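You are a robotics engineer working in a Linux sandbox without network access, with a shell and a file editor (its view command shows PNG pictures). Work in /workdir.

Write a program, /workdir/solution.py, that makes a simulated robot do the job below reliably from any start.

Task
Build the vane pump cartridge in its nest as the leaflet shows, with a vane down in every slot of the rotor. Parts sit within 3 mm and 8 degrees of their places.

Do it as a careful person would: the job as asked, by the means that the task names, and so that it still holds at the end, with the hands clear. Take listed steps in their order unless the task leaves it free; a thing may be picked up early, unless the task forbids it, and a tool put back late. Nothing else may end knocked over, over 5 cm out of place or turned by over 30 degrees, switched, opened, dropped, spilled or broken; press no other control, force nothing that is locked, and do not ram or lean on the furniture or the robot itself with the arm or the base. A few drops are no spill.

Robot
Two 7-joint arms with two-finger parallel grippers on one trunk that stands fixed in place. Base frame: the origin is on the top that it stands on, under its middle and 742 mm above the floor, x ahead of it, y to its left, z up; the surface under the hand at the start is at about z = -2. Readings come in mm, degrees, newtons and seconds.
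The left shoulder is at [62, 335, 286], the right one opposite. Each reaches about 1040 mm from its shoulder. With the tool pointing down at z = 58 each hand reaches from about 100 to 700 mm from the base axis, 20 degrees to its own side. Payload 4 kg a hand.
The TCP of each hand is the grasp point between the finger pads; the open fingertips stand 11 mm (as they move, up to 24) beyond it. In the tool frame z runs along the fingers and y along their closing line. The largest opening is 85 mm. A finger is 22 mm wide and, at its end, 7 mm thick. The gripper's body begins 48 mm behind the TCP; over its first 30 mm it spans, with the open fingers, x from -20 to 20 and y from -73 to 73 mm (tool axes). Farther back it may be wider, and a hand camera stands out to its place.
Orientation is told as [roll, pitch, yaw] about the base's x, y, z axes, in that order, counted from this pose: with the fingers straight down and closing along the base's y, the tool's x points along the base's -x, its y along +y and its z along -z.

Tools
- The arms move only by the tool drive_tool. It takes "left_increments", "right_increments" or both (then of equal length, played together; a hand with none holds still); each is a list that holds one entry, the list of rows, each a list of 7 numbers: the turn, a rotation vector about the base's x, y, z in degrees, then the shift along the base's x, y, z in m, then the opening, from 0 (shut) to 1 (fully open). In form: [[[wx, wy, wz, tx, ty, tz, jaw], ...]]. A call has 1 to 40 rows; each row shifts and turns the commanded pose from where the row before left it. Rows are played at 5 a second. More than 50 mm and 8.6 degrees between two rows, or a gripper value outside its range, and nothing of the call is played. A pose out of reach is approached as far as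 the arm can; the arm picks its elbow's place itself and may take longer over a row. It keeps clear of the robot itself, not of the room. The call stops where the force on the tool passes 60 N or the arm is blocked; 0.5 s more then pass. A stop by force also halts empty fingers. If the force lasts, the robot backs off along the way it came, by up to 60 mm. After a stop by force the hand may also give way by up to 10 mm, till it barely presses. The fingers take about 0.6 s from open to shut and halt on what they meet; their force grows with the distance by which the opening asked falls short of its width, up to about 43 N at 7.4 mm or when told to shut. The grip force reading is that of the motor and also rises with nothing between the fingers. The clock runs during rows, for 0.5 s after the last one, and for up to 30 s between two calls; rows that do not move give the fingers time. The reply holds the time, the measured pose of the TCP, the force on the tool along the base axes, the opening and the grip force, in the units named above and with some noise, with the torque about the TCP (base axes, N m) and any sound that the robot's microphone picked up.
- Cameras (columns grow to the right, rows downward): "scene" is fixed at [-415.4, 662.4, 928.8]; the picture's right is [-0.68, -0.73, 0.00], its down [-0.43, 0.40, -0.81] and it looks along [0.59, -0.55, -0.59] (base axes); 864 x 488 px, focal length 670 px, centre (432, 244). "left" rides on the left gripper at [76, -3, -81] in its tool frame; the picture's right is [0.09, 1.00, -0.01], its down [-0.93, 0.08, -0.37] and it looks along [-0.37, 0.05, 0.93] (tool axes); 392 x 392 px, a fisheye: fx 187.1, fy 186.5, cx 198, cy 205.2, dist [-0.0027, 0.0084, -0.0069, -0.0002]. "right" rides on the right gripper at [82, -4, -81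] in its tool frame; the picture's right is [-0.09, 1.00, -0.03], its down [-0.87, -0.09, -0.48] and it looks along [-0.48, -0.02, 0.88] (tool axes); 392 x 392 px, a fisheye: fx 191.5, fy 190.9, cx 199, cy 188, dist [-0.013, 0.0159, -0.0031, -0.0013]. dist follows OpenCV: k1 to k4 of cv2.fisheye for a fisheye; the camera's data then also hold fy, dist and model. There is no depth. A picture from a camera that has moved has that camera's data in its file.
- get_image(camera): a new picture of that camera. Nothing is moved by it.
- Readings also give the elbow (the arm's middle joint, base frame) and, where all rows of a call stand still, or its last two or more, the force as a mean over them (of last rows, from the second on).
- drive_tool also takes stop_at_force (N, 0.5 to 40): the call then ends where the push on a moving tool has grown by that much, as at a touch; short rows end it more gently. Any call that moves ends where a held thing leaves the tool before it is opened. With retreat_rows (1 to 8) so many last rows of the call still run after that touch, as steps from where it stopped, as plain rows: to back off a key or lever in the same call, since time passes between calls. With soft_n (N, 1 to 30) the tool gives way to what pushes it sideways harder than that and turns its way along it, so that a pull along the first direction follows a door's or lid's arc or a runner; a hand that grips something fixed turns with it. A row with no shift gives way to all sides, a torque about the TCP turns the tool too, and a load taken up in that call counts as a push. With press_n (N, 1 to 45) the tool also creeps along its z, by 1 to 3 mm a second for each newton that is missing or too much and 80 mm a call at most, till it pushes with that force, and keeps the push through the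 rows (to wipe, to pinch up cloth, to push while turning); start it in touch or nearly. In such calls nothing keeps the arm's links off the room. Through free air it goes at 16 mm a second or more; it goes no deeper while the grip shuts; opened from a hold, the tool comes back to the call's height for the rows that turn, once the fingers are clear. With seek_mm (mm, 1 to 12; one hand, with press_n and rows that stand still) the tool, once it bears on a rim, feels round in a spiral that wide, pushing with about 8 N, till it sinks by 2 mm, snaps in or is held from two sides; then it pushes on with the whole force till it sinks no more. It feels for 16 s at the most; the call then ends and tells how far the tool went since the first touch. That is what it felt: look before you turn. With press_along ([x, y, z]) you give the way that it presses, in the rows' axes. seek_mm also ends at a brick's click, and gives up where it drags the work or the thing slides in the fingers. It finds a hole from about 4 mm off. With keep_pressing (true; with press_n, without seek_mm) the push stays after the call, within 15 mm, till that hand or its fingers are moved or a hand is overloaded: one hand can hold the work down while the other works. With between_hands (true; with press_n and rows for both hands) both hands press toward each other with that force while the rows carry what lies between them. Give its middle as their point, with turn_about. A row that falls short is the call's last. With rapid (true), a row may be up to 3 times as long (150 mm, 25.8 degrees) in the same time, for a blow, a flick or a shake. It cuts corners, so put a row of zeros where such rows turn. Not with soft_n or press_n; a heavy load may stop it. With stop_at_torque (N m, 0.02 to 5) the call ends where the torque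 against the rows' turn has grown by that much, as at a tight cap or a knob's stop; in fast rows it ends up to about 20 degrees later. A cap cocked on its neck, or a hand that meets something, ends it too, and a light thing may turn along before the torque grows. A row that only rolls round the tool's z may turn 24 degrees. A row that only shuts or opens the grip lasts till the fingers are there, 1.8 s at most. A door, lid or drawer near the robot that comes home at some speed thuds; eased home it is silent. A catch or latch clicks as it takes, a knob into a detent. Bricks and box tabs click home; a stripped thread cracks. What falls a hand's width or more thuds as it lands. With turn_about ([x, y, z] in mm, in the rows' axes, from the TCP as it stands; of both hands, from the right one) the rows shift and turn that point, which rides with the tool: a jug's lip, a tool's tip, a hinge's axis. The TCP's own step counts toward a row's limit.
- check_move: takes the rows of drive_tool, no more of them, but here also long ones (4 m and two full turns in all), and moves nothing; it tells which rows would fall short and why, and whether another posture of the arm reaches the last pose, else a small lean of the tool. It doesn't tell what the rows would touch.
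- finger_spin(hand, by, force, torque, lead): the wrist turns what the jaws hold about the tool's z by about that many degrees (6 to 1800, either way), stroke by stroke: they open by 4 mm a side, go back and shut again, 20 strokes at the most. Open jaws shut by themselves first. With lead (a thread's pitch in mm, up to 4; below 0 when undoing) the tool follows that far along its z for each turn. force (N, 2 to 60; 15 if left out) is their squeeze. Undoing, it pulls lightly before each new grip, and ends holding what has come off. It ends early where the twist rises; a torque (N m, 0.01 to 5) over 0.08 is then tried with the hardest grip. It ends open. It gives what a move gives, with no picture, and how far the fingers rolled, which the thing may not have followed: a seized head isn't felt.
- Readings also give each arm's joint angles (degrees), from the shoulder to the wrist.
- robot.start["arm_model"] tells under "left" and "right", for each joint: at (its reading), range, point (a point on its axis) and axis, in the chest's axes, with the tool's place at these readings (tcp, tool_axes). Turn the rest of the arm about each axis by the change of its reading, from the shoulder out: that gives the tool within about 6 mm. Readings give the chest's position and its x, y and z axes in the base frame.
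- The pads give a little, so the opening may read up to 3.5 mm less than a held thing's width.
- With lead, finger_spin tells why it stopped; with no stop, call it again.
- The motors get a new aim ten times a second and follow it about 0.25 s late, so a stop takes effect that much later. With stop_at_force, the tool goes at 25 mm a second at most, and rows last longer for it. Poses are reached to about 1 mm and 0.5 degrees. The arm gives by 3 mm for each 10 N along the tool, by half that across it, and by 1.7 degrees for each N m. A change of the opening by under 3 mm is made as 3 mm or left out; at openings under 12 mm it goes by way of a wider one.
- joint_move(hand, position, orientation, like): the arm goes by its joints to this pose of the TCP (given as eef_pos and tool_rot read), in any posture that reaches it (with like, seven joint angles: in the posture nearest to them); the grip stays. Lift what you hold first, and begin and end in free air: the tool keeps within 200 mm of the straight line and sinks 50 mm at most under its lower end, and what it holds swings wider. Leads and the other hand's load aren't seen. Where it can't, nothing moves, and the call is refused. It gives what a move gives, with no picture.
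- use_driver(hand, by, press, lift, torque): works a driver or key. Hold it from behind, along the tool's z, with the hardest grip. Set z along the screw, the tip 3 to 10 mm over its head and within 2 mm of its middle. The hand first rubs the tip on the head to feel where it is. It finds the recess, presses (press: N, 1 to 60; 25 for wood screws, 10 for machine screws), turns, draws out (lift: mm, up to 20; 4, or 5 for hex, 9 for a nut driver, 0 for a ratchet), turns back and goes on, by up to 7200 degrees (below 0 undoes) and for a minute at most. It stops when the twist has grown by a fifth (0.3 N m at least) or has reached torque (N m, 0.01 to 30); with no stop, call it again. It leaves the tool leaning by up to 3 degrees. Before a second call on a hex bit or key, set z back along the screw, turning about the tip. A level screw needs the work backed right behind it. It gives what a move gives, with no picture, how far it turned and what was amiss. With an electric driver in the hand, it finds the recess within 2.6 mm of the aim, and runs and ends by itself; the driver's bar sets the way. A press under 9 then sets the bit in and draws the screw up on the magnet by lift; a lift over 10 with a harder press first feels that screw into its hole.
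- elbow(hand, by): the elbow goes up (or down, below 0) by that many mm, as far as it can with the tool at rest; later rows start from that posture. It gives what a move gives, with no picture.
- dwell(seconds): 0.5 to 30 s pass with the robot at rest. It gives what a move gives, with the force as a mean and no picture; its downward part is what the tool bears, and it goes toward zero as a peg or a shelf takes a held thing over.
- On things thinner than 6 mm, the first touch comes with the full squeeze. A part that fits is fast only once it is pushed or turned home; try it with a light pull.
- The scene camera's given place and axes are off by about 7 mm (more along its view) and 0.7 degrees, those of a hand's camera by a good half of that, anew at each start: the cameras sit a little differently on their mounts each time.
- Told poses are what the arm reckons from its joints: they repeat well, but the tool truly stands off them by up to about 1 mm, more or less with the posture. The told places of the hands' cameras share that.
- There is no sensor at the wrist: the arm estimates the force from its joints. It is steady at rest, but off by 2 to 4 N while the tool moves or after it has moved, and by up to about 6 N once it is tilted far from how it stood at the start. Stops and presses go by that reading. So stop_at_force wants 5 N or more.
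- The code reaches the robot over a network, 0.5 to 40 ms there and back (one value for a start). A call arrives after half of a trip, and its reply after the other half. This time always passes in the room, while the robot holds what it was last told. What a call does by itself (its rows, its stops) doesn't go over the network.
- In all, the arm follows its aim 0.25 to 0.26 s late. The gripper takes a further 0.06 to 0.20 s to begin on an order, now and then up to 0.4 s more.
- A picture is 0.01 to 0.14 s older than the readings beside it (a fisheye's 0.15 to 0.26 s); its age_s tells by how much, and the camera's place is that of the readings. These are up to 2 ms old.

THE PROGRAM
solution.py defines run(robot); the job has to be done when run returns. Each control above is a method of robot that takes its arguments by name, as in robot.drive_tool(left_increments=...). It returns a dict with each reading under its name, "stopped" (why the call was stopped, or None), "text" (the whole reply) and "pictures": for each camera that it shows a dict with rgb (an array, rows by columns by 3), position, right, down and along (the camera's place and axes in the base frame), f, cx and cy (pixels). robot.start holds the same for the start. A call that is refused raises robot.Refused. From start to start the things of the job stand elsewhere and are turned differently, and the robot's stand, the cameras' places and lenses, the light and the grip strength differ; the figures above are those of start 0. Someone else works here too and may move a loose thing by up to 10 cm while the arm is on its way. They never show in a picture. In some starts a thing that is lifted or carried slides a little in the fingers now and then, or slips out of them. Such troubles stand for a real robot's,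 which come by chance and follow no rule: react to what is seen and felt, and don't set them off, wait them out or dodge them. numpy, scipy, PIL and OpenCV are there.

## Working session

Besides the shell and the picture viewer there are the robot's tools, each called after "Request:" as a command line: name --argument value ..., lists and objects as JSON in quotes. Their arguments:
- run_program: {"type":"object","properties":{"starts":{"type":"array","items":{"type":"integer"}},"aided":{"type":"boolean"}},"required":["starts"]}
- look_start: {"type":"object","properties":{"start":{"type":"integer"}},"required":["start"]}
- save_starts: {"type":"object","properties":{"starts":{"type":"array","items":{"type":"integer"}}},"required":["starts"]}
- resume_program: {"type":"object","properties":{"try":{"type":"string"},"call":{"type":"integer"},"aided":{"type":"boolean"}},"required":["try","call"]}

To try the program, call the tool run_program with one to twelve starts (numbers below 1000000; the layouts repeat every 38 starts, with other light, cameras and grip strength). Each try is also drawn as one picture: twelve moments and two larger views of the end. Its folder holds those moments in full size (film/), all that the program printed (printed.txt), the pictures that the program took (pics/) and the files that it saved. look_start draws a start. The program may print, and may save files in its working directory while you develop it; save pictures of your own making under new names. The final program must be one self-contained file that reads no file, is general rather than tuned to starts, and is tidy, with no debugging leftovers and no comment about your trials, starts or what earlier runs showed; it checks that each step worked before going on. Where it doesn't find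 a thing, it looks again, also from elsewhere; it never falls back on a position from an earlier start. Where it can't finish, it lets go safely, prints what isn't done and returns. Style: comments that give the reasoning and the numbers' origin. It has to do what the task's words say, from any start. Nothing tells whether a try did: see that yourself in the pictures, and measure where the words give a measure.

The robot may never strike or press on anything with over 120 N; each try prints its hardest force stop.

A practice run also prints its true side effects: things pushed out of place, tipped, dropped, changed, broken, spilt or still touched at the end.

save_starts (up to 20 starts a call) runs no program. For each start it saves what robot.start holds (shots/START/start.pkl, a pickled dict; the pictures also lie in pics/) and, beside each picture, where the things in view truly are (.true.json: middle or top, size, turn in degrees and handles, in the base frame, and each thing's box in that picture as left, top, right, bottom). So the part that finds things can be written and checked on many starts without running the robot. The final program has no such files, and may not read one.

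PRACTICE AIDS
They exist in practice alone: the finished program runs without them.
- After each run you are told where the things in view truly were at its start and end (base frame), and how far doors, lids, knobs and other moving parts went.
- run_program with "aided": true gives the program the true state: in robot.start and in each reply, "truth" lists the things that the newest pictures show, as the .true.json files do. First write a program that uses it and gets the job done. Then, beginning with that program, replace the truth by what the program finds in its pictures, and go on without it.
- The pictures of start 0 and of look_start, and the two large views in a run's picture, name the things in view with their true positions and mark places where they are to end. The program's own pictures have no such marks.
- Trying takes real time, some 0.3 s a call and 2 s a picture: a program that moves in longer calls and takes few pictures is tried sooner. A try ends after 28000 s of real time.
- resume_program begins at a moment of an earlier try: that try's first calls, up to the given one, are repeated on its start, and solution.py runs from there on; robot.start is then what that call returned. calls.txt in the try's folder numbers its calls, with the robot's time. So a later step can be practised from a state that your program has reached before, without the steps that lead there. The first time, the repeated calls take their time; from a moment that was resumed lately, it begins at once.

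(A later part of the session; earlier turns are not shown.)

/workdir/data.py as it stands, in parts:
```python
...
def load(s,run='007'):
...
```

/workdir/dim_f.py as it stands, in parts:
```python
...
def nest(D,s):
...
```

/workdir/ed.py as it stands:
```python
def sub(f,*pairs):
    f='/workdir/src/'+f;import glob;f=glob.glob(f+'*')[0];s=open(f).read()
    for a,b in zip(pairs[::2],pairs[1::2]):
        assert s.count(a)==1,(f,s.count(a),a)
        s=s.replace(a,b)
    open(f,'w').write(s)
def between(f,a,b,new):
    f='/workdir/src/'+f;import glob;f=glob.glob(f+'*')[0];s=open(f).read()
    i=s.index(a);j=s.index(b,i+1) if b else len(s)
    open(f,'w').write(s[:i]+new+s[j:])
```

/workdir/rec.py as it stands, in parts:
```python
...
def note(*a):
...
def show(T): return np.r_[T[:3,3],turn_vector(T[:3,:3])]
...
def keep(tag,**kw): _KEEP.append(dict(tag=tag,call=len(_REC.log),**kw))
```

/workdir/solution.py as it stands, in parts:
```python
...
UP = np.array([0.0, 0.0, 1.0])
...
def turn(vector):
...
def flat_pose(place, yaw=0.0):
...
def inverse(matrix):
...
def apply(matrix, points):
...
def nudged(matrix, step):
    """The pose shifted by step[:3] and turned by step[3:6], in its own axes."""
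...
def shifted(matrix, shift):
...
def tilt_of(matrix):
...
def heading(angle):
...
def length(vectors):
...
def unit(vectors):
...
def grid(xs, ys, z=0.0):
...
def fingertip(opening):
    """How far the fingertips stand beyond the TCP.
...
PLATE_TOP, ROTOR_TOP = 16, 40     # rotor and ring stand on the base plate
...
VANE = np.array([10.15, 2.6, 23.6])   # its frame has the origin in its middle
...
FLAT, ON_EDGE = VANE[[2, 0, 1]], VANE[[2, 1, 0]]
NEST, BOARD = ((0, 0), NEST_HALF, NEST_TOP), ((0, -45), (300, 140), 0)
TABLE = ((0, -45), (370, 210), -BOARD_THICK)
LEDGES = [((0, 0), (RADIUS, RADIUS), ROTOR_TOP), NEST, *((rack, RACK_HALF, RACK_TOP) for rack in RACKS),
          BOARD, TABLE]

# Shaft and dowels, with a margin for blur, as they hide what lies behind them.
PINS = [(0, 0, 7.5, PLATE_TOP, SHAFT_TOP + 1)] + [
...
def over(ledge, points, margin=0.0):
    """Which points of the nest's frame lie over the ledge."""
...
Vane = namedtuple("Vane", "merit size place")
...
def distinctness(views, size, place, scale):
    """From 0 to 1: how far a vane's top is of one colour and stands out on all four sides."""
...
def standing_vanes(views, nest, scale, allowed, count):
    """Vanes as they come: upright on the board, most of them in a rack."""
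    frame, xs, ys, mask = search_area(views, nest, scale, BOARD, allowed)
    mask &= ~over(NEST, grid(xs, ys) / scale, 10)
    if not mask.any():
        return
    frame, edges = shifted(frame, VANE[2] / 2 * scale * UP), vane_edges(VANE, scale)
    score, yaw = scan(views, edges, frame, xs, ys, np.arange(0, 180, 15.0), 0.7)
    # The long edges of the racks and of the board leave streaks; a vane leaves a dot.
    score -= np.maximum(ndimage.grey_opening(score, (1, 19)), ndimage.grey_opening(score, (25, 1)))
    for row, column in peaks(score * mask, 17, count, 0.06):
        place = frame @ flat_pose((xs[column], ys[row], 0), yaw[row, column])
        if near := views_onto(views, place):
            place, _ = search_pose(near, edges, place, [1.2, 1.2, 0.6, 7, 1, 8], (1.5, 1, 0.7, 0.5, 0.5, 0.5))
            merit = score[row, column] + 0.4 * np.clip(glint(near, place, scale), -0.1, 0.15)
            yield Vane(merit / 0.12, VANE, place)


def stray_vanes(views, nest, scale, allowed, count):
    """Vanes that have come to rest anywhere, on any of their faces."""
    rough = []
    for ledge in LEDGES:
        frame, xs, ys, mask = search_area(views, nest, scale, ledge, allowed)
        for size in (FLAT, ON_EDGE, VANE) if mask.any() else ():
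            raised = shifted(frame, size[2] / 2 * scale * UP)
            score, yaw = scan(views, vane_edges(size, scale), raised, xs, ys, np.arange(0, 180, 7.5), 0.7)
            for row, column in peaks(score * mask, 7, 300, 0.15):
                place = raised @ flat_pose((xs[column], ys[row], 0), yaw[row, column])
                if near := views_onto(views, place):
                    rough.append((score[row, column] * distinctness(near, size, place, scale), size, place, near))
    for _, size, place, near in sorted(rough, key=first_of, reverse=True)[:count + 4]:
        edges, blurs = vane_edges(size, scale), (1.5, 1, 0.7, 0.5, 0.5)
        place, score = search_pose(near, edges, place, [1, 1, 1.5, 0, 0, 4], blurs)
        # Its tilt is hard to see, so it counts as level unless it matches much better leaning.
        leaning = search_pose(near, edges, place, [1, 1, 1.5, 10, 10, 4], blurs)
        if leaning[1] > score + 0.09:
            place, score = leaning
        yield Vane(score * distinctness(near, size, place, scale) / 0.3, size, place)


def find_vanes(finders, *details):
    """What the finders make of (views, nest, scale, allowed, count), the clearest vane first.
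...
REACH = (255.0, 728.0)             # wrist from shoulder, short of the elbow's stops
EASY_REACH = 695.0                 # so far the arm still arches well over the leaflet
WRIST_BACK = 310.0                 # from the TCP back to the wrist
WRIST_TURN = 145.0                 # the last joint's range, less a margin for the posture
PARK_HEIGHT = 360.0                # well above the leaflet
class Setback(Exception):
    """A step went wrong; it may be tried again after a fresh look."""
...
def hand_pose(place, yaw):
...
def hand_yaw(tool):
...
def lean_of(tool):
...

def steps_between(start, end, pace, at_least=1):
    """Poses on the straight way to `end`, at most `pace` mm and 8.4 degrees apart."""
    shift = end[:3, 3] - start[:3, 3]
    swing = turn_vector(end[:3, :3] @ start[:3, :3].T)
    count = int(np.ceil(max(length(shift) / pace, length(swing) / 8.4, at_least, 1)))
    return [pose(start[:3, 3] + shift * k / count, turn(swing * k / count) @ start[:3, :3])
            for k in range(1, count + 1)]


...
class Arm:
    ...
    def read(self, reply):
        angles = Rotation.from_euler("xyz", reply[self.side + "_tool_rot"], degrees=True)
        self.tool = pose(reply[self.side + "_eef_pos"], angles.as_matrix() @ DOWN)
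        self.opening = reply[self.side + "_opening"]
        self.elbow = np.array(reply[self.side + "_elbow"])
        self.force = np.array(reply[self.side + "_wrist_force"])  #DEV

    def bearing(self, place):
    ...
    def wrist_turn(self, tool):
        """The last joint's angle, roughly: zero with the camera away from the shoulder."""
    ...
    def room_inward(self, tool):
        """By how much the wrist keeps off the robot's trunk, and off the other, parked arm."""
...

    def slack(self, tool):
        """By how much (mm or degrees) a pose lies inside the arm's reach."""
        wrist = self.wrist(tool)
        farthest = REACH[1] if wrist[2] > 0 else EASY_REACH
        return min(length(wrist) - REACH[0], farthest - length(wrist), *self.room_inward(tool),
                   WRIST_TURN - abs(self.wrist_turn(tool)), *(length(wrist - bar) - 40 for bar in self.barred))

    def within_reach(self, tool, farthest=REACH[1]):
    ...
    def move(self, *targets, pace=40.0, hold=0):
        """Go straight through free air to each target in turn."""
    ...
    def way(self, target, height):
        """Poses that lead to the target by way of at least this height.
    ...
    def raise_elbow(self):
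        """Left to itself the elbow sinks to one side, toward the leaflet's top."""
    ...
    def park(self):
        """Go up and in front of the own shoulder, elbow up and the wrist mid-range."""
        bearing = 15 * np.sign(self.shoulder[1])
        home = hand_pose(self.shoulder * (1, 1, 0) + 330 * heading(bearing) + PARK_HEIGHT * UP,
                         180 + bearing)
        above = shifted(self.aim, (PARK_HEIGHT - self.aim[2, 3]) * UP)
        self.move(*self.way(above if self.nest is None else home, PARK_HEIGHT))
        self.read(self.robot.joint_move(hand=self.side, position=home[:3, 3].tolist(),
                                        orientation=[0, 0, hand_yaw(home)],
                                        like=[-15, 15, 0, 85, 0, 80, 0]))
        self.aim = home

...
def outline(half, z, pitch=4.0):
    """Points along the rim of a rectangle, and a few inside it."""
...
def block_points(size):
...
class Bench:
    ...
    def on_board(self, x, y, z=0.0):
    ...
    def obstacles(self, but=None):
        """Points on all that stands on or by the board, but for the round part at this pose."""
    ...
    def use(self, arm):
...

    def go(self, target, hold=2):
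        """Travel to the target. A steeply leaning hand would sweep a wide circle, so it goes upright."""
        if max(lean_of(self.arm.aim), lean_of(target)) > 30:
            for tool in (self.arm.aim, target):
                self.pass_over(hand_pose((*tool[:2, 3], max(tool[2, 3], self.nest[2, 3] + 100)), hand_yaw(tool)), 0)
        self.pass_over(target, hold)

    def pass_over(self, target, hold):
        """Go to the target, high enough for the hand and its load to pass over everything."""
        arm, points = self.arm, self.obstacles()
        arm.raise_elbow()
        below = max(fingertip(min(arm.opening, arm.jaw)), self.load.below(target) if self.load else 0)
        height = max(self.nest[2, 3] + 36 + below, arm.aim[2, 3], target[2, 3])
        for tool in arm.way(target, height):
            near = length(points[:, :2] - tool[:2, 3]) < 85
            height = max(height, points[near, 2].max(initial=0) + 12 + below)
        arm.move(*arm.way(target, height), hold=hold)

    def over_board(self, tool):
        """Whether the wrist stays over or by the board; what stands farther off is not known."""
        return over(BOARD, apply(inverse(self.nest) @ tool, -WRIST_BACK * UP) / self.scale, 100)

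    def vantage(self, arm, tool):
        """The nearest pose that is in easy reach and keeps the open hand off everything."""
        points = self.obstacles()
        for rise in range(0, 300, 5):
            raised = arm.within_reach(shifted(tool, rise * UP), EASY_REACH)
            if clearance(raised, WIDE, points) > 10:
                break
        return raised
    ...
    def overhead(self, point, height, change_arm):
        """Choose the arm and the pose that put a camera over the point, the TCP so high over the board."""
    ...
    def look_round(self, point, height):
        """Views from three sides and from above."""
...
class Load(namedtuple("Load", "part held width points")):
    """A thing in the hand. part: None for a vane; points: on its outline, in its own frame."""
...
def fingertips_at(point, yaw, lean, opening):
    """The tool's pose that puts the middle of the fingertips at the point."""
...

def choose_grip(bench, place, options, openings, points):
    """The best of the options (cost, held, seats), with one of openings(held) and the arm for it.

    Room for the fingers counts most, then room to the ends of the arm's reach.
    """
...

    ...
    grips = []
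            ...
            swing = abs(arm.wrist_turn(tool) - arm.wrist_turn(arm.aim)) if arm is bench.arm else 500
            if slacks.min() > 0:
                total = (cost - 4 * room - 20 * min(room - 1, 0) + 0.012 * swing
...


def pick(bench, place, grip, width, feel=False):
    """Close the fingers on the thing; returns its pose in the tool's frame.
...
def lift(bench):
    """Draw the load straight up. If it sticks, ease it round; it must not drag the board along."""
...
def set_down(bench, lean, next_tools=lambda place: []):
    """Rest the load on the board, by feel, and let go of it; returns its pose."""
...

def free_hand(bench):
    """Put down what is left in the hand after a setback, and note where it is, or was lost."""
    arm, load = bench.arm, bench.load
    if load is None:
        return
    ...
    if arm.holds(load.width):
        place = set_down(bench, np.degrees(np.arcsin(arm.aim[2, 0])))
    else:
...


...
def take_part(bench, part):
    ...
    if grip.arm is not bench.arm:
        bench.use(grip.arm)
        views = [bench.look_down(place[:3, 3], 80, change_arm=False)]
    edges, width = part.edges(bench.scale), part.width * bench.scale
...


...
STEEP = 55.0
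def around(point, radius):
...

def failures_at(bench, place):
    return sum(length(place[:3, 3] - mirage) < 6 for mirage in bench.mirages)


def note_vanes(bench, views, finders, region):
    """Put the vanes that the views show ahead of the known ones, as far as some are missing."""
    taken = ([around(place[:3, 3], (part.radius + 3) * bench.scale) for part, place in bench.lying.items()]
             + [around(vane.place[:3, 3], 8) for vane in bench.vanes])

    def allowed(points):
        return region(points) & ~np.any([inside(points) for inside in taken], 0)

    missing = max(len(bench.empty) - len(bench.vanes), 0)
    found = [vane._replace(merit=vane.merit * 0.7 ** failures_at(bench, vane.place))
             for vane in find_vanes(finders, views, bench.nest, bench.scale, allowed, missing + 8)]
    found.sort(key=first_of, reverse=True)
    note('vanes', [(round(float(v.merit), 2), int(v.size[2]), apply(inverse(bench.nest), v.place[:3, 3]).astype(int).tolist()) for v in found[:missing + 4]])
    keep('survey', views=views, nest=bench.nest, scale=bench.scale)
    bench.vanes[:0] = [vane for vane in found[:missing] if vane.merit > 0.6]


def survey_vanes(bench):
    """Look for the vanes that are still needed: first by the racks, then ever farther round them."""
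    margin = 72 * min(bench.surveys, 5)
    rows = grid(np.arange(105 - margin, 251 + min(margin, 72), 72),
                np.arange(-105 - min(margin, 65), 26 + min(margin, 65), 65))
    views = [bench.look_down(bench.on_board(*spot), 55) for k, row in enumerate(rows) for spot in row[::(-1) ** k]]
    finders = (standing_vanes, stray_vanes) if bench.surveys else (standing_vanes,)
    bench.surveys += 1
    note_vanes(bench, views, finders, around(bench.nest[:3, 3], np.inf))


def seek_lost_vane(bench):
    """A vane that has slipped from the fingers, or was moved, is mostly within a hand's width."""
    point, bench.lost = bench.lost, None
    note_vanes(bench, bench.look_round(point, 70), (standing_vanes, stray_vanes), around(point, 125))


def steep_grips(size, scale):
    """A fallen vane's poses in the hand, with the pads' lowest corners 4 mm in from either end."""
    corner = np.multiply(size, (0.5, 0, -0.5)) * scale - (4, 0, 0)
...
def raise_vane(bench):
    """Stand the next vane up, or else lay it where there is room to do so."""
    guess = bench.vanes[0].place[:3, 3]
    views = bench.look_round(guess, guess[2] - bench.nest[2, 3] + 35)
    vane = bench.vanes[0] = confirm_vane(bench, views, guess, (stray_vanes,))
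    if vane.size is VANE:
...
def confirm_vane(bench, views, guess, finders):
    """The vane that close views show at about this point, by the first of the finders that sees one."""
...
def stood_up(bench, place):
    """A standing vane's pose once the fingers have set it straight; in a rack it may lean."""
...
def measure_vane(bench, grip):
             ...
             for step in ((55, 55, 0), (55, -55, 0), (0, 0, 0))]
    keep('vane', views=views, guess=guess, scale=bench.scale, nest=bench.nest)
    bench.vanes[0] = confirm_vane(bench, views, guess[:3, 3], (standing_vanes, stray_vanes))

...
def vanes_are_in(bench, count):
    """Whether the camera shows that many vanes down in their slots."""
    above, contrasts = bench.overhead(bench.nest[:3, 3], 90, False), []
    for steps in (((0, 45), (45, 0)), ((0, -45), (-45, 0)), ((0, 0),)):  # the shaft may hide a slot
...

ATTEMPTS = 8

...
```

```bash
cd /workdir && cp -r src src_022 && python - <<'E'
from ed import *
sub('p2','''          BOARD, TABLE]
''','''          BOARD, TABLE]
LABEL = ((0, -164), (75, 10), 0)
''')
sub('p4','''    mask &= ~over(NEST, grid(xs, ys) / scale, 10)
''','''    mask &= ~over(NEST, grid(xs, ys) / scale, 10) & ~over(LABEL, grid(xs, ys) / scale, 4)
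''','''        yield Vane(score * distinctness(near, size, place, scale) / 0.3, size, place)
''','''        yield Vane(merit(score, near, size, place), size, place)
''','''                    rough.append((score[row, column] * distinctness(near, size, place, scale), size, place, near))
''','''                    rough.append((merit(score[row, column], near, size, place), size, place, near))
''','''    """Vanes that have come to rest anywhere, on any of their faces."""
''','''    """Vanes that have come to rest anywhere, on any of their faces."""
    def merit(score, near, size, place):
        on_label = over(LABEL, apply(inverse(nest), place[:3, 3]) / scale, -3)  # its print looks alike
        return score * distinctness(near, size, place, scale) / (0.5 if on_label else 0.3)

''')
sub('p5','''def steps_between(''','''def pitch_of(tool):
    """The lean about the closing line, positive with the camera on top."""
    return np.degrees(np.arcsin(tool[2, 0]))


def steps_between(''',
'''        self.elbow = np.array(reply[self.side + "_elbow"])
''','''        self.elbow = np.array(reply[self.side + "_elbow"])
        self.joints = reply[self.side + "_joint angles"]
''',
'''    def slack(self, tool):
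        """By how much (mm or degrees) a pose lies inside the arm's reach."""
        wrist = self.wrist(tool)
        farthest = REACH[1] if wrist[2] > 0 else EASY_REACH
        return min(length(wrist) - REACH[0], farthest - length(wrist), *self.room_inward(tool),
                   WRIST_TURN - abs(self.wrist_turn(tool)), *(length(wrist - bar) - 40 for bar in self.barred))
''','''    def wrist_bend(self, tool):
        """How far the tool points under the line of the forearm, with the elbow up."""
        wrist = self.wrist(tool)
        cosine = (wrist @ wrist + FOREARM ** 2 - UPPER_ARM ** 2) / (2 * FOREARM * length(wrist))
        under = turn((np.degrees(np.arccos(np.clip(cosine, -1, 1))) + 90) * unit(np.cross(UP, wrist))) @ unit(wrist)
        return np.degrees(np.arcsin(np.clip(under @ tool[:3, 2], -1, 1)))

    def slack(self, tool):
        """By how much (mm or degrees) a pose lies inside the arm's reach."""
        wrist = self.wrist(tool)
        farthest = REACH[1] if wrist[2] > 0 else EASY_REACH
        slacks = [length(wrist) - REACH[0], farthest - length(wrist), *self.room_inward(tool),
                  WRIST_TURN - abs(self.wrist_turn(tool)), *(length(wrist - bar) - 40 for bar in self.barred)]
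        if lean_of(tool) > 30:  # the wrist is not to swing through straight
            slacks.append(3 * self.wrist_bend(tool))
        return min(slacks)

    @property
    def flipped(self):
        """Whether the shoulder or the wrist has swung through straight; joint stops are near then."""
        return min(self.joints[1], self.joints[5]) < -15
''',
'''WRIST_BACK = 310.0 ''','''UPPER_ARM, FOREARM = 421.0, 314.0  # from the arm's model
WRIST_BACK = 310.0 ''',
'''330 * heading(bearing) + PARK_HEIGHT * UP,
                         180 + bearing)
        above = shifted(self.aim, (PARK_HEIGHT - self.aim[2, 3]) * UP)
        self.move(*self.way(above if self.nest is None else home, PARK_HEIGHT))
''','''430 * heading(bearing) + PARK_HEIGHT * UP,
                         180 + bearing)
        above = shifted(self.aim, (PARK_HEIGHT - self.aim[2, 3]) * UP)
        with contextlib.suppress(OutOfReach):  # the move by the joints does the rest
            self.move(*self.way(above if self.nest is None else home, PARK_HEIGHT))
''','like=[-15, 15, 0, 85, 0, 80, 0]','like=[-15, 17, 0, 77, 0, 86, 0]')
between('p6','    def go(self','    def over_board','''    def go(self, target, hold=2):
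        """Travel to the target.

        A steeply leaning hand would sweep a wide circle, so it travels upright. It
        leans by stages, between which the elbow is kept up.
        """
        def stages(tool):
            high = shifted(tool, max(self.nest[2, 3] + 100 - tool[2, 3], 0) * UP)
            return steps_between(high, hand_pose(high[:3, 3], hand_yaw(tool)), 40)[::-2]

        if max(lean_of(self.arm.aim), lean_of(target)) > 30:
            for tool in stages(self.arm.aim)[::-1] + stages(target):
                self.pass_over(tool, 0)
        self.pass_over(target, hold)

    def pass_over(self, target, hold):
        """Go to the target, high enough for the hand and its load to pass over everything."""
        arm, points = self.arm, self.obstacles()
        arm.raise_elbow()
        below = max(fingertip(min(arm.opening, arm.jaw)), self.load.below(target) if self.load else 0)
        # Coming from its parking place, the hand stays high until it is over the board.
        height = max(self.nest[2, 3] + 36 + below, min(arm.aim[2, 3], 220), target[2, 3])
        for tool in arm.way(target, height):
            needed = points[length(points[:, :2] - tool[:2, 3]) < 85, 2].max(initial=0) + 12 + below
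            if tool[2, 3] < needed:
                height = max(height, needed)
        arm.move(*arm.way(target, height), hold=hold)

''')
sub('p7','np.degrees(np.arcsin(arm.aim[2, 0]))','pitch_of(arm.aim)')
between('p9','def failures_at','def survey_vanes','''def failures_at(bench, place):
    return sum(length(place[:3, 3] - mirage) < 6 for mirage in bench.mirages)


def on_cartridge(bench, vane):
    return vane.place[2, 3] > bench.on_board(0, 0, ROTOR_TOP - 5)[2]


def vane_at(bench, views, guess):
    """The vane that close views show where one is thought to be, or None."""
    finders, radius = ((standing_vanes, stray_vanes), 14) if guess.size is VANE else ((stray_vanes,), 9)
    for finder in finders:
        found = find_vanes((finder,), views, bench.nest, bench.scale, around(guess.place[:3, 3], radius), 2)
        note('vane', finder.__name__[:5], [(round(float(v.merit), 2), int(v.size[2]), show(v.place).round(1).tolist()) for v in found[:2]])
        if found and found[0].merit > 1:
            return found[0]
    return None


def inspect_vane(bench, guess):
    point = guess.place[:3, 3]
    return vane_at(bench, bench.look_round(point, point[2] - bench.nest[2, 3] + 35), guess)


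def note_vanes(bench, views, finders, region):
    """Add the vanes that the views show to the known ones, as far as some are missing."""
    def allowed(points):
        taken = ([around(place[:3, 3], (part.radius + 3) * bench.scale) for part, place in bench.lying.items()]
                 + [around(vane.place[:3, 3], 8) for vane in bench.vanes])
        return region(points) & ~np.any([inside(points) for inside in taken], 0)

    missing = max(len(bench.empty) - len(bench.vanes), 0)
    found = [vane._replace(merit=vane.merit * 0.8 ** failures_at(bench, vane.place))
             for vane in find_vanes(finders, views, bench.nest, bench.scale, allowed, missing + 8)]
    note('vanes', [(round(float(v.merit), 2), int(v.size[2]), apply(inverse(bench.nest), v.place[:3, 3]).astype(int).tolist()) for v in found[:missing + 4]])
    keep('survey', views=views, nest=bench.nest, scale=bench.scale)
    for guess in sorted(found, key=first_of, reverse=True)[:missing + 4]:
        if guess.merit < 0.6 or len(bench.vanes) >= len(bench.empty):
            break
        vane = guess if guess.merit > 1.7 else inspect_vane(bench, guess)  # from afar, mirages reach 1.5
        if vane and allowed(vane.place[:3, 3]):
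            bench.vanes.append(vane)
        else:
            bench.mirages.append(guess.place[:3, 3])
    # One on the cartridge is in the way. Other fallen ones are easier to get at when the racks are empty.
    bench.vanes.sort(key=lambda vane: (not on_cartridge(bench, vane), vane.size is not VANE))


''')
between('p9','def steep_grips',None,'''def corner_grips(size, along, lean):
    """A lying block's poses in a leaning hand, either way round.

    The pads' lowest corners touch the ground beside it, so far along from its middle.
    They hold a flat vane, where the whole tips of upright fingers ride up over it.
    """
    corner = np.array([along, 0, -size[2] / 2])
    tool = nudged(fingertips_at(corner, 0, lean, size[1]), (11 * np.sign(lean), 0, 0, 0, 0, 0))
    return [inverse(flat_pose(0, yaw) @ tool) for yaw in (0, 180)]


def steep_grips(size):
    return corner_grips(size, size[0] / 2 - 4, STEEP)


def fallen_grip(bench, vane):
    """A steep grip if there is room for it; else one from above, by the sides or at worst by the ends."""
    def openings(held):
        return abs(held[1, :3]) @ size + np.array([5, 9])

    size, here = vane.size * bench.scale, [inverse(bench.nest) @ vane.place]
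    rim = apply(bench.nest, (outline(BOARD[1], 0) + (*BOARD[0], 0)) * bench.scale)
    points = np.vstack([bench.obstacles(), rim])
    points = points[apply(inverse(vane.place), points)[:, 2] > 2 - size[2] / 2]  # not what it lies on
    if tilt_of(vane.place) < 4 and not failures_at(bench, vane.place) % 2:
        options = [(0, held, here) for held in steep_grips(size) if bench.over_board(vane.place @ inverse(held))]
        with contextlib.suppress(Setback):
            return choose_grip(bench, vane.place, options, openings, points, least_room=2)
    options = []
    for lean, share in itertools.product((12, -12, 25, -25), np.linspace(-1, 1, 5)):
        cost = 3 * abs(share) + 0.1 * abs(lean)
        for extra, yaw, turned in ((0, 0, size), (30, 90, size[[1, 0, 2]])):
            along = 2 * np.sign(lean) + share * max(turned[0] / 2 - 4, 0)
            options += [(cost + extra, held @ flat_pose(0, yaw), here) for held in corner_grips(turned, along, lean)]
    return choose_grip(bench, vane.place, options, openings, points)


def raise_vane(bench):
    """Stand the next vane up, or else lay it where there is room to do so."""
    vane = update_vane(bench, inspect_vane(bench, bench.vanes[0]))
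    if vane.size is VANE:
        return
    grip, size = fallen_grip(bench, vane), vane.size * bench.scale
    width, lean = abs(grip.held[1, :3]) @ size, pitch_of(inverse(grip.held))
    bench.use(grip.arm)
    take_up(bench, Load(None, pick(bench, vane.place, grip, width, feel=True), width, block_points(size)))

    def to_stand_it(place):
        stood = nudged(place, (0, 0, size[0] / 2, 0, -90, 0))
        return [lies @ inverse(steep_grips(size)[0]) for lies in (place, stood)]

    if lean > STEEP - 1:
        place = set_down(bench, STEEP - 90)
        yaw = hand_yaw(bench.arm.aim) + 90 * (vane.size is FLAT)
        bench.vanes.insert(0, Vane(1.0, VANE, flat_pose(place[:3, 3], yaw)))
    else:
        bench.vanes.insert(0, vane._replace(place=set_down(bench, lean, to_stand_it)))


def update_vane(bench, vane):
    if vane is None:
        raise Setback("no vane is there")
    bench.vanes[0] = vane
    return vane


def take_up(bench, load):
    bench.load = load
    bench.vanes.pop(0)
    lift(bench)
''')
sub('p7','def choose_grip(bench, place, options, openings, points):','def choose_grip(bench, place, options, openings, points, least_room=-np.inf):',
'            if slacks.min() > 0:','            if slacks.min() > 0 and room > least_room:')
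sub('pa','''    bench.vanes[0] = confirm_vane(bench, views, guess[:3, 3], (standing_vanes, stray_vanes))''','''    update_vane(bench, vane_at(bench, views, bench.vanes[0]))''',
'''    guess = bench.vanes[0].place
    bench.use(grip.arm)
    hover = shifted(stood_up(bench, guess) @''','''    bench.use(grip.arm)
    hover = shifted(stood_up(bench, bench.vanes[0].place) @''','guess=guess,','guess=bench.vanes[0].place,',
'''    above, contrasts = bench.overhead(''','''    if any(on_cartridge(bench, vane) for vane in bench.vanes):
        return False
    above, contrasts = bench.overhead(''')
sub('pb','ATTEMPTS = 8','ATTEMPTS = 12','''        free_hand(bench)
''','''        free_hand(bench)
        if bench.arm and bench.arm.flipped:
            bench.arm.park()
''')
E
cat src/p*.py e7.py rec.py > solution.py && python -c "import runpy;runpy.run_path('solution.py')"; python t_f4.py wide | cut -c1-150
```

```text
0 6s miss [] Te114 Ff91@7 Ff40@3 nf32@8
1 6s miss [] Te245 Ts183 Ts137 Ts113 Ff73@6 Ff56@-1 Fs36@34
2 6s miss [] Tf234 Te114 Ff69@6 nf26@8 Ff26@5
3 7s miss [] Tf250 Tf249 Te207 Ts139 Ff22@8 Ff22@6 nf21@0
4 6s miss [] Tf249 Tf248 Te169 Ts138 Ts137 Ff37@38 Ff29@8 Ff26@6
5 6s miss [] Tf252 Ts178 nf35@7 Ff33@8 Ff25@7
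6 6s miss [] Tf231 Tf218 Tf149 Ts122 Te113 Ff65@7 nf60@0 Ff26@1
7 6s miss [] Tf203 Ff37@6 Ff27@8 Ff23@4
8 6s miss [] Tf249 Ts92 Ts55 nf82@5 Ff48@8 Ff46@6
9 6s miss [] Tf171 Tf158 Ff50@5 Ff38@7 Ff30@37
10 6s miss [] Tf163 Tf121 Ff36@4 Ff36@1 Ff28@38
11 7s miss [] Tf238 Tf119 Tf73 Ff58@7 Ff50@7 Ff29@3
12 7s miss [] Tf262 Tf105 Tf96 Tf86 Tf58 Ts2 Ff56@6 nf45@6 Ff30@8
13 6s miss [[168, -4, 8, 90]] Tf275 Tf268 Tf152 Tf129 Tf22 nf156@2 nf82@12 Ff50@4
14 6s miss [] Tf273 Tf262 Tf177 Tf153 Ff50@1 nf46@1 Ff29@8
15 6s miss [] Ts158 nf87@5 nf76@8 nf62@5
16 6s miss [] Tf238 Ff78@38 nf73@6 nf37@13
17 6s miss [] Tf244 Tf200 Ff23@7 Ff22@8 Ff18@8
18 7s miss [] Tf266 Tf241 Tf236 Ff59@37 Ff39@35 Ff28@8
19 6s miss [[9, -12, 43, 90]] Tf167 Tf126 Tf72 Ff30@8 Ff21@39 Ff16@8
20 6s miss [[10, -9, 41, 91]] Tf267 Tf256 Tf247 Tf149 Ff21@9 Ff21@38 Ff17@14
21 6s miss [[10, -9, 41, 91]] Tf273 Tf226 Tf224 Tf211 Tf103 Ff63@0 Ff54@37 Ff40@36
22 6s miss [] Ts167 Tf138 Tf125 Ff27@6 Ff22@6 Ff22@5
23 7s miss [] Ts84 Ff30@7 Ff30@6 Ff27@37
24 6s miss [[201, -8, 12, 90]] Ts86 Tf11 Ts0 Ff35@7 nf31@13 Ff29@6
25 7s miss [] Te247 Ff35@3 Ff30@6 Ff28@5
26 6s miss [] Tf220 Ff44@3 Ff27@9 Ff24@3
27 5s miss [[201, -8, 12, 90]] Te248 Tf190 Tf10 nf43@11 nf35@7 nf30@5
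28 6s miss [] Tf264 Te243 Tf184 Ff29@7 Ff23@8 Ff23@6
29 6s miss [] Tf266 Tf265 Te248 Tf133 Ff25@0 Ff24@8 Ff22@7
30 6s miss [[2, -13, 27, 0]] Tf268 Tf166 Ff39@5 Ff32@3 Ff29@5
31 6s miss [] Tf262 nf35@4 Ff34@2 Ff28@7
32 6s miss [] Tf266 nf53@6 Ff40@2 nf39@5
33 6s miss [] Tf255 Fe150@10 Ff53@3 nf50@7
34 6s miss [] Tf272 Tf265 Te244 Ff46@4 nf44@4 Ff43@6
35 6s miss [] Tf267 Tf198 Tf189 Fe140@10 Ff54@-6 Ff38@7
36 6s miss [] Tf274 Tf264 Te258 Tf245 Ts147 Ff82@-2 Ff58@3 Ff48@5
37 6s miss [] Tf269 Tf264 Tf220 Te151 Ts148 Ts54 nf54@1 nf39@0 Ff29@7
38 6s miss [[6, -15, 27, 0]] Tf268 Tf261 Tf214 Ts146 Te126 Ts55 nf62@1 nf30@0 Ff27@2
39 7s miss [] Tf227 Ts101 nf56@5 Ff44@7 Ff43@44
40 6s miss [] Tf248 Tf166 Ts64 Ff89@-1 Ff77@-2 Ff64@-3
41 6s miss [] Tf241 Tf239 Tf165 Ff88@38 Ff45@9 Ff42@5
42 7s miss [] Tf244 Tf231 Tf167 Ts124 Tf117 Ff39@14 nf36@5 Ff21@8
43 7s miss [] Tf239 Tf233 Tf152 Tf131 nf30@3 Ff28@7 nf25@0
44 7s miss [] Tf236 Tf230 Tf153 Tf107 Te64 Ff55@5 nf55@2 Ff31@8
45 6s miss [] Tf243 Tf181 Tf176 Tf125 Tf124 Te112 nf42@5 nf32@0 Ff31@7
46 7s miss [] Tf252 Tf244 Tf229 Tf212 Tf154 Tf125 Te63 nf38@4 nf24@0 Ff18@4
```

```bash
cd /workdir && ls && wc -l src/*.py && cat mk.sh && cat e7.py && cat rec.py
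```

```text
base_lib.py
cal0.pkl
cal1.pkl
cal2.pkl
cam.py
data.py
dev.py
dim_f.py
dim_nest.py
dim_p.py
e1.py
e2.py
e3.py
e4.py
e5.py
e6.py
e7.py
e9.py
e_one.py
ed.py
errs.py
ev.py
extract.py
inhand.py
leaf.py
mk.sh
mont.py
pics
plan.py
rec.py
rp.py
rs.py
runs
shots
solution.py
src
src_013
src_016
src_022
start0
survey.py
t.py
t5.pkl
t_c.py
t_f1.py
t_f2.py
t_f3.py
t_f4.py
t_f5.py
t_j.py
t_n1.py
t_r1.py
t_r2.py
t_s1.py
t_s2.py
t_v1.py
t_v10.py
t_v2.py
t_v3.py
t_v4.py
t_v5.py
t_v6.py
t_v7.py
t_v8.py
t_v9.py
v
  424 src/p1_geom.py
  164 src/p2_models.py
  144 src/p3_find.py
  179 src/p4_parts.py
  224 src/p5_arm.py
  214 src/p6_bench.py
  181 src/p7_grip.py
  115 src/p8_round.py
  150 src/p9_loose.py
  142 src/pa_vanes.py
   66 src/pb_run.py
 2003 total
#!/bin/bash
cd /workdir && cat src/p*.py rec.py > solution.py && python -m pyflakes solution.py 2>/dev/null | head; python -c "import runpy;runpy.run_path('solution.py')"

# ---- dev: let things slip on purpose
_DROP = dict(vanes=3, parts=0, pv=0.3, pp=0.6)
_pass_over = Bench.pass_over
_move = Arm.move
def _po(bench, target, hold):
    if not hasattr(bench, 'rng'): bench.rng = np.random.default_rng(int(bench.robot.start['pictures']['left']['f'] * 1000))
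    load = bench.load
    kind = load and ('parts' if load.part else 'vanes')
    if load and _DROP[kind] > 0 and length((target - bench.arm.aim)[:2, 3]) > 40 and bench.rng.random() < _DROP['p' + kind[0]] and (load.part or load.width < 4):
        _DROP[kind] -= 1
        def mv(arm, *path, **kw):
            Arm.move = _move
            k = bench.rng.integers(2, len(path) + 1)
            leg = ([arm.aim] + list(path) + [path[-1]] * 3)[:k + 3]
            rows = [[*turn_vector(b[:3, :3] @ a[:3, :3].T), *(b[:3, 3] - a[:3, 3]) / 1000, ((load.width + 14) / 85 if i >= k - 1 else 0)] for i, (a, b) in enumerate(zip(leg, leg[1:]))]
            arm.read(bench.robot.drive_tool(**{arm.side + '_increments': [np.array(rows).tolist()]}))
            arm.aim = arm.tool; arm.jaw = load.width + 14
            if load.part: arm.move(shifted(arm.aim, 30 * UP))
            raise Setback('TEST DROP')
        Arm.move = mv
    _pass_over(bench, target, hold)
Bench.pass_over = _po

# ---- dev recorder
import pickle as _pk, traceback as _tb, time as _tm
_run = run
class _Rec:
    def __init__(s, robot):
        s._r = robot; s.start = robot.start; s.Refused = robot.Refused; s.log = []
    def __getattr__(s, name):
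        f = getattr(s._r, name)
        def call(**kw):
            try:
                r = f(**kw)
            except s.Refused as e:
                s.log.append((name, kw, {'refused': str(e)})); raise
            s.log.append((name, kw, r)); return r
        return call
_LOG = []
def note(*a):
    _LOG.append('[%d] ' % len(_REC.log) + ' '.join(str(np.round(x, 2)) if isinstance(x, (np.ndarray, float, np.floating)) else str(x) for x in a))
def run(robot):
    global _REC
    _REC = _Rec(robot); np.set_printoptions(suppress=True, linewidth=200)
    try:
        _run(_REC)
    except Exception:
        _LOG.append(_tb.format_exc()); print('EXC', _LOG[-1][-600:])
    finally:
        _pk.dump(dict(start=robot.start, log=_REC.log), open('rec.pkl', 'wb'))
        open('notes.txt', 'w').write('\n'.join(_LOG) + '\ncpu %.0f\n' % _tm.process_time())
def show(T): return np.r_[T[:3,3],turn_vector(T[:3,:3])]
_KEEP=[]
def keep(tag,**kw): _KEEP.append(dict(tag=tag,call=len(_REC.log),**kw))
```

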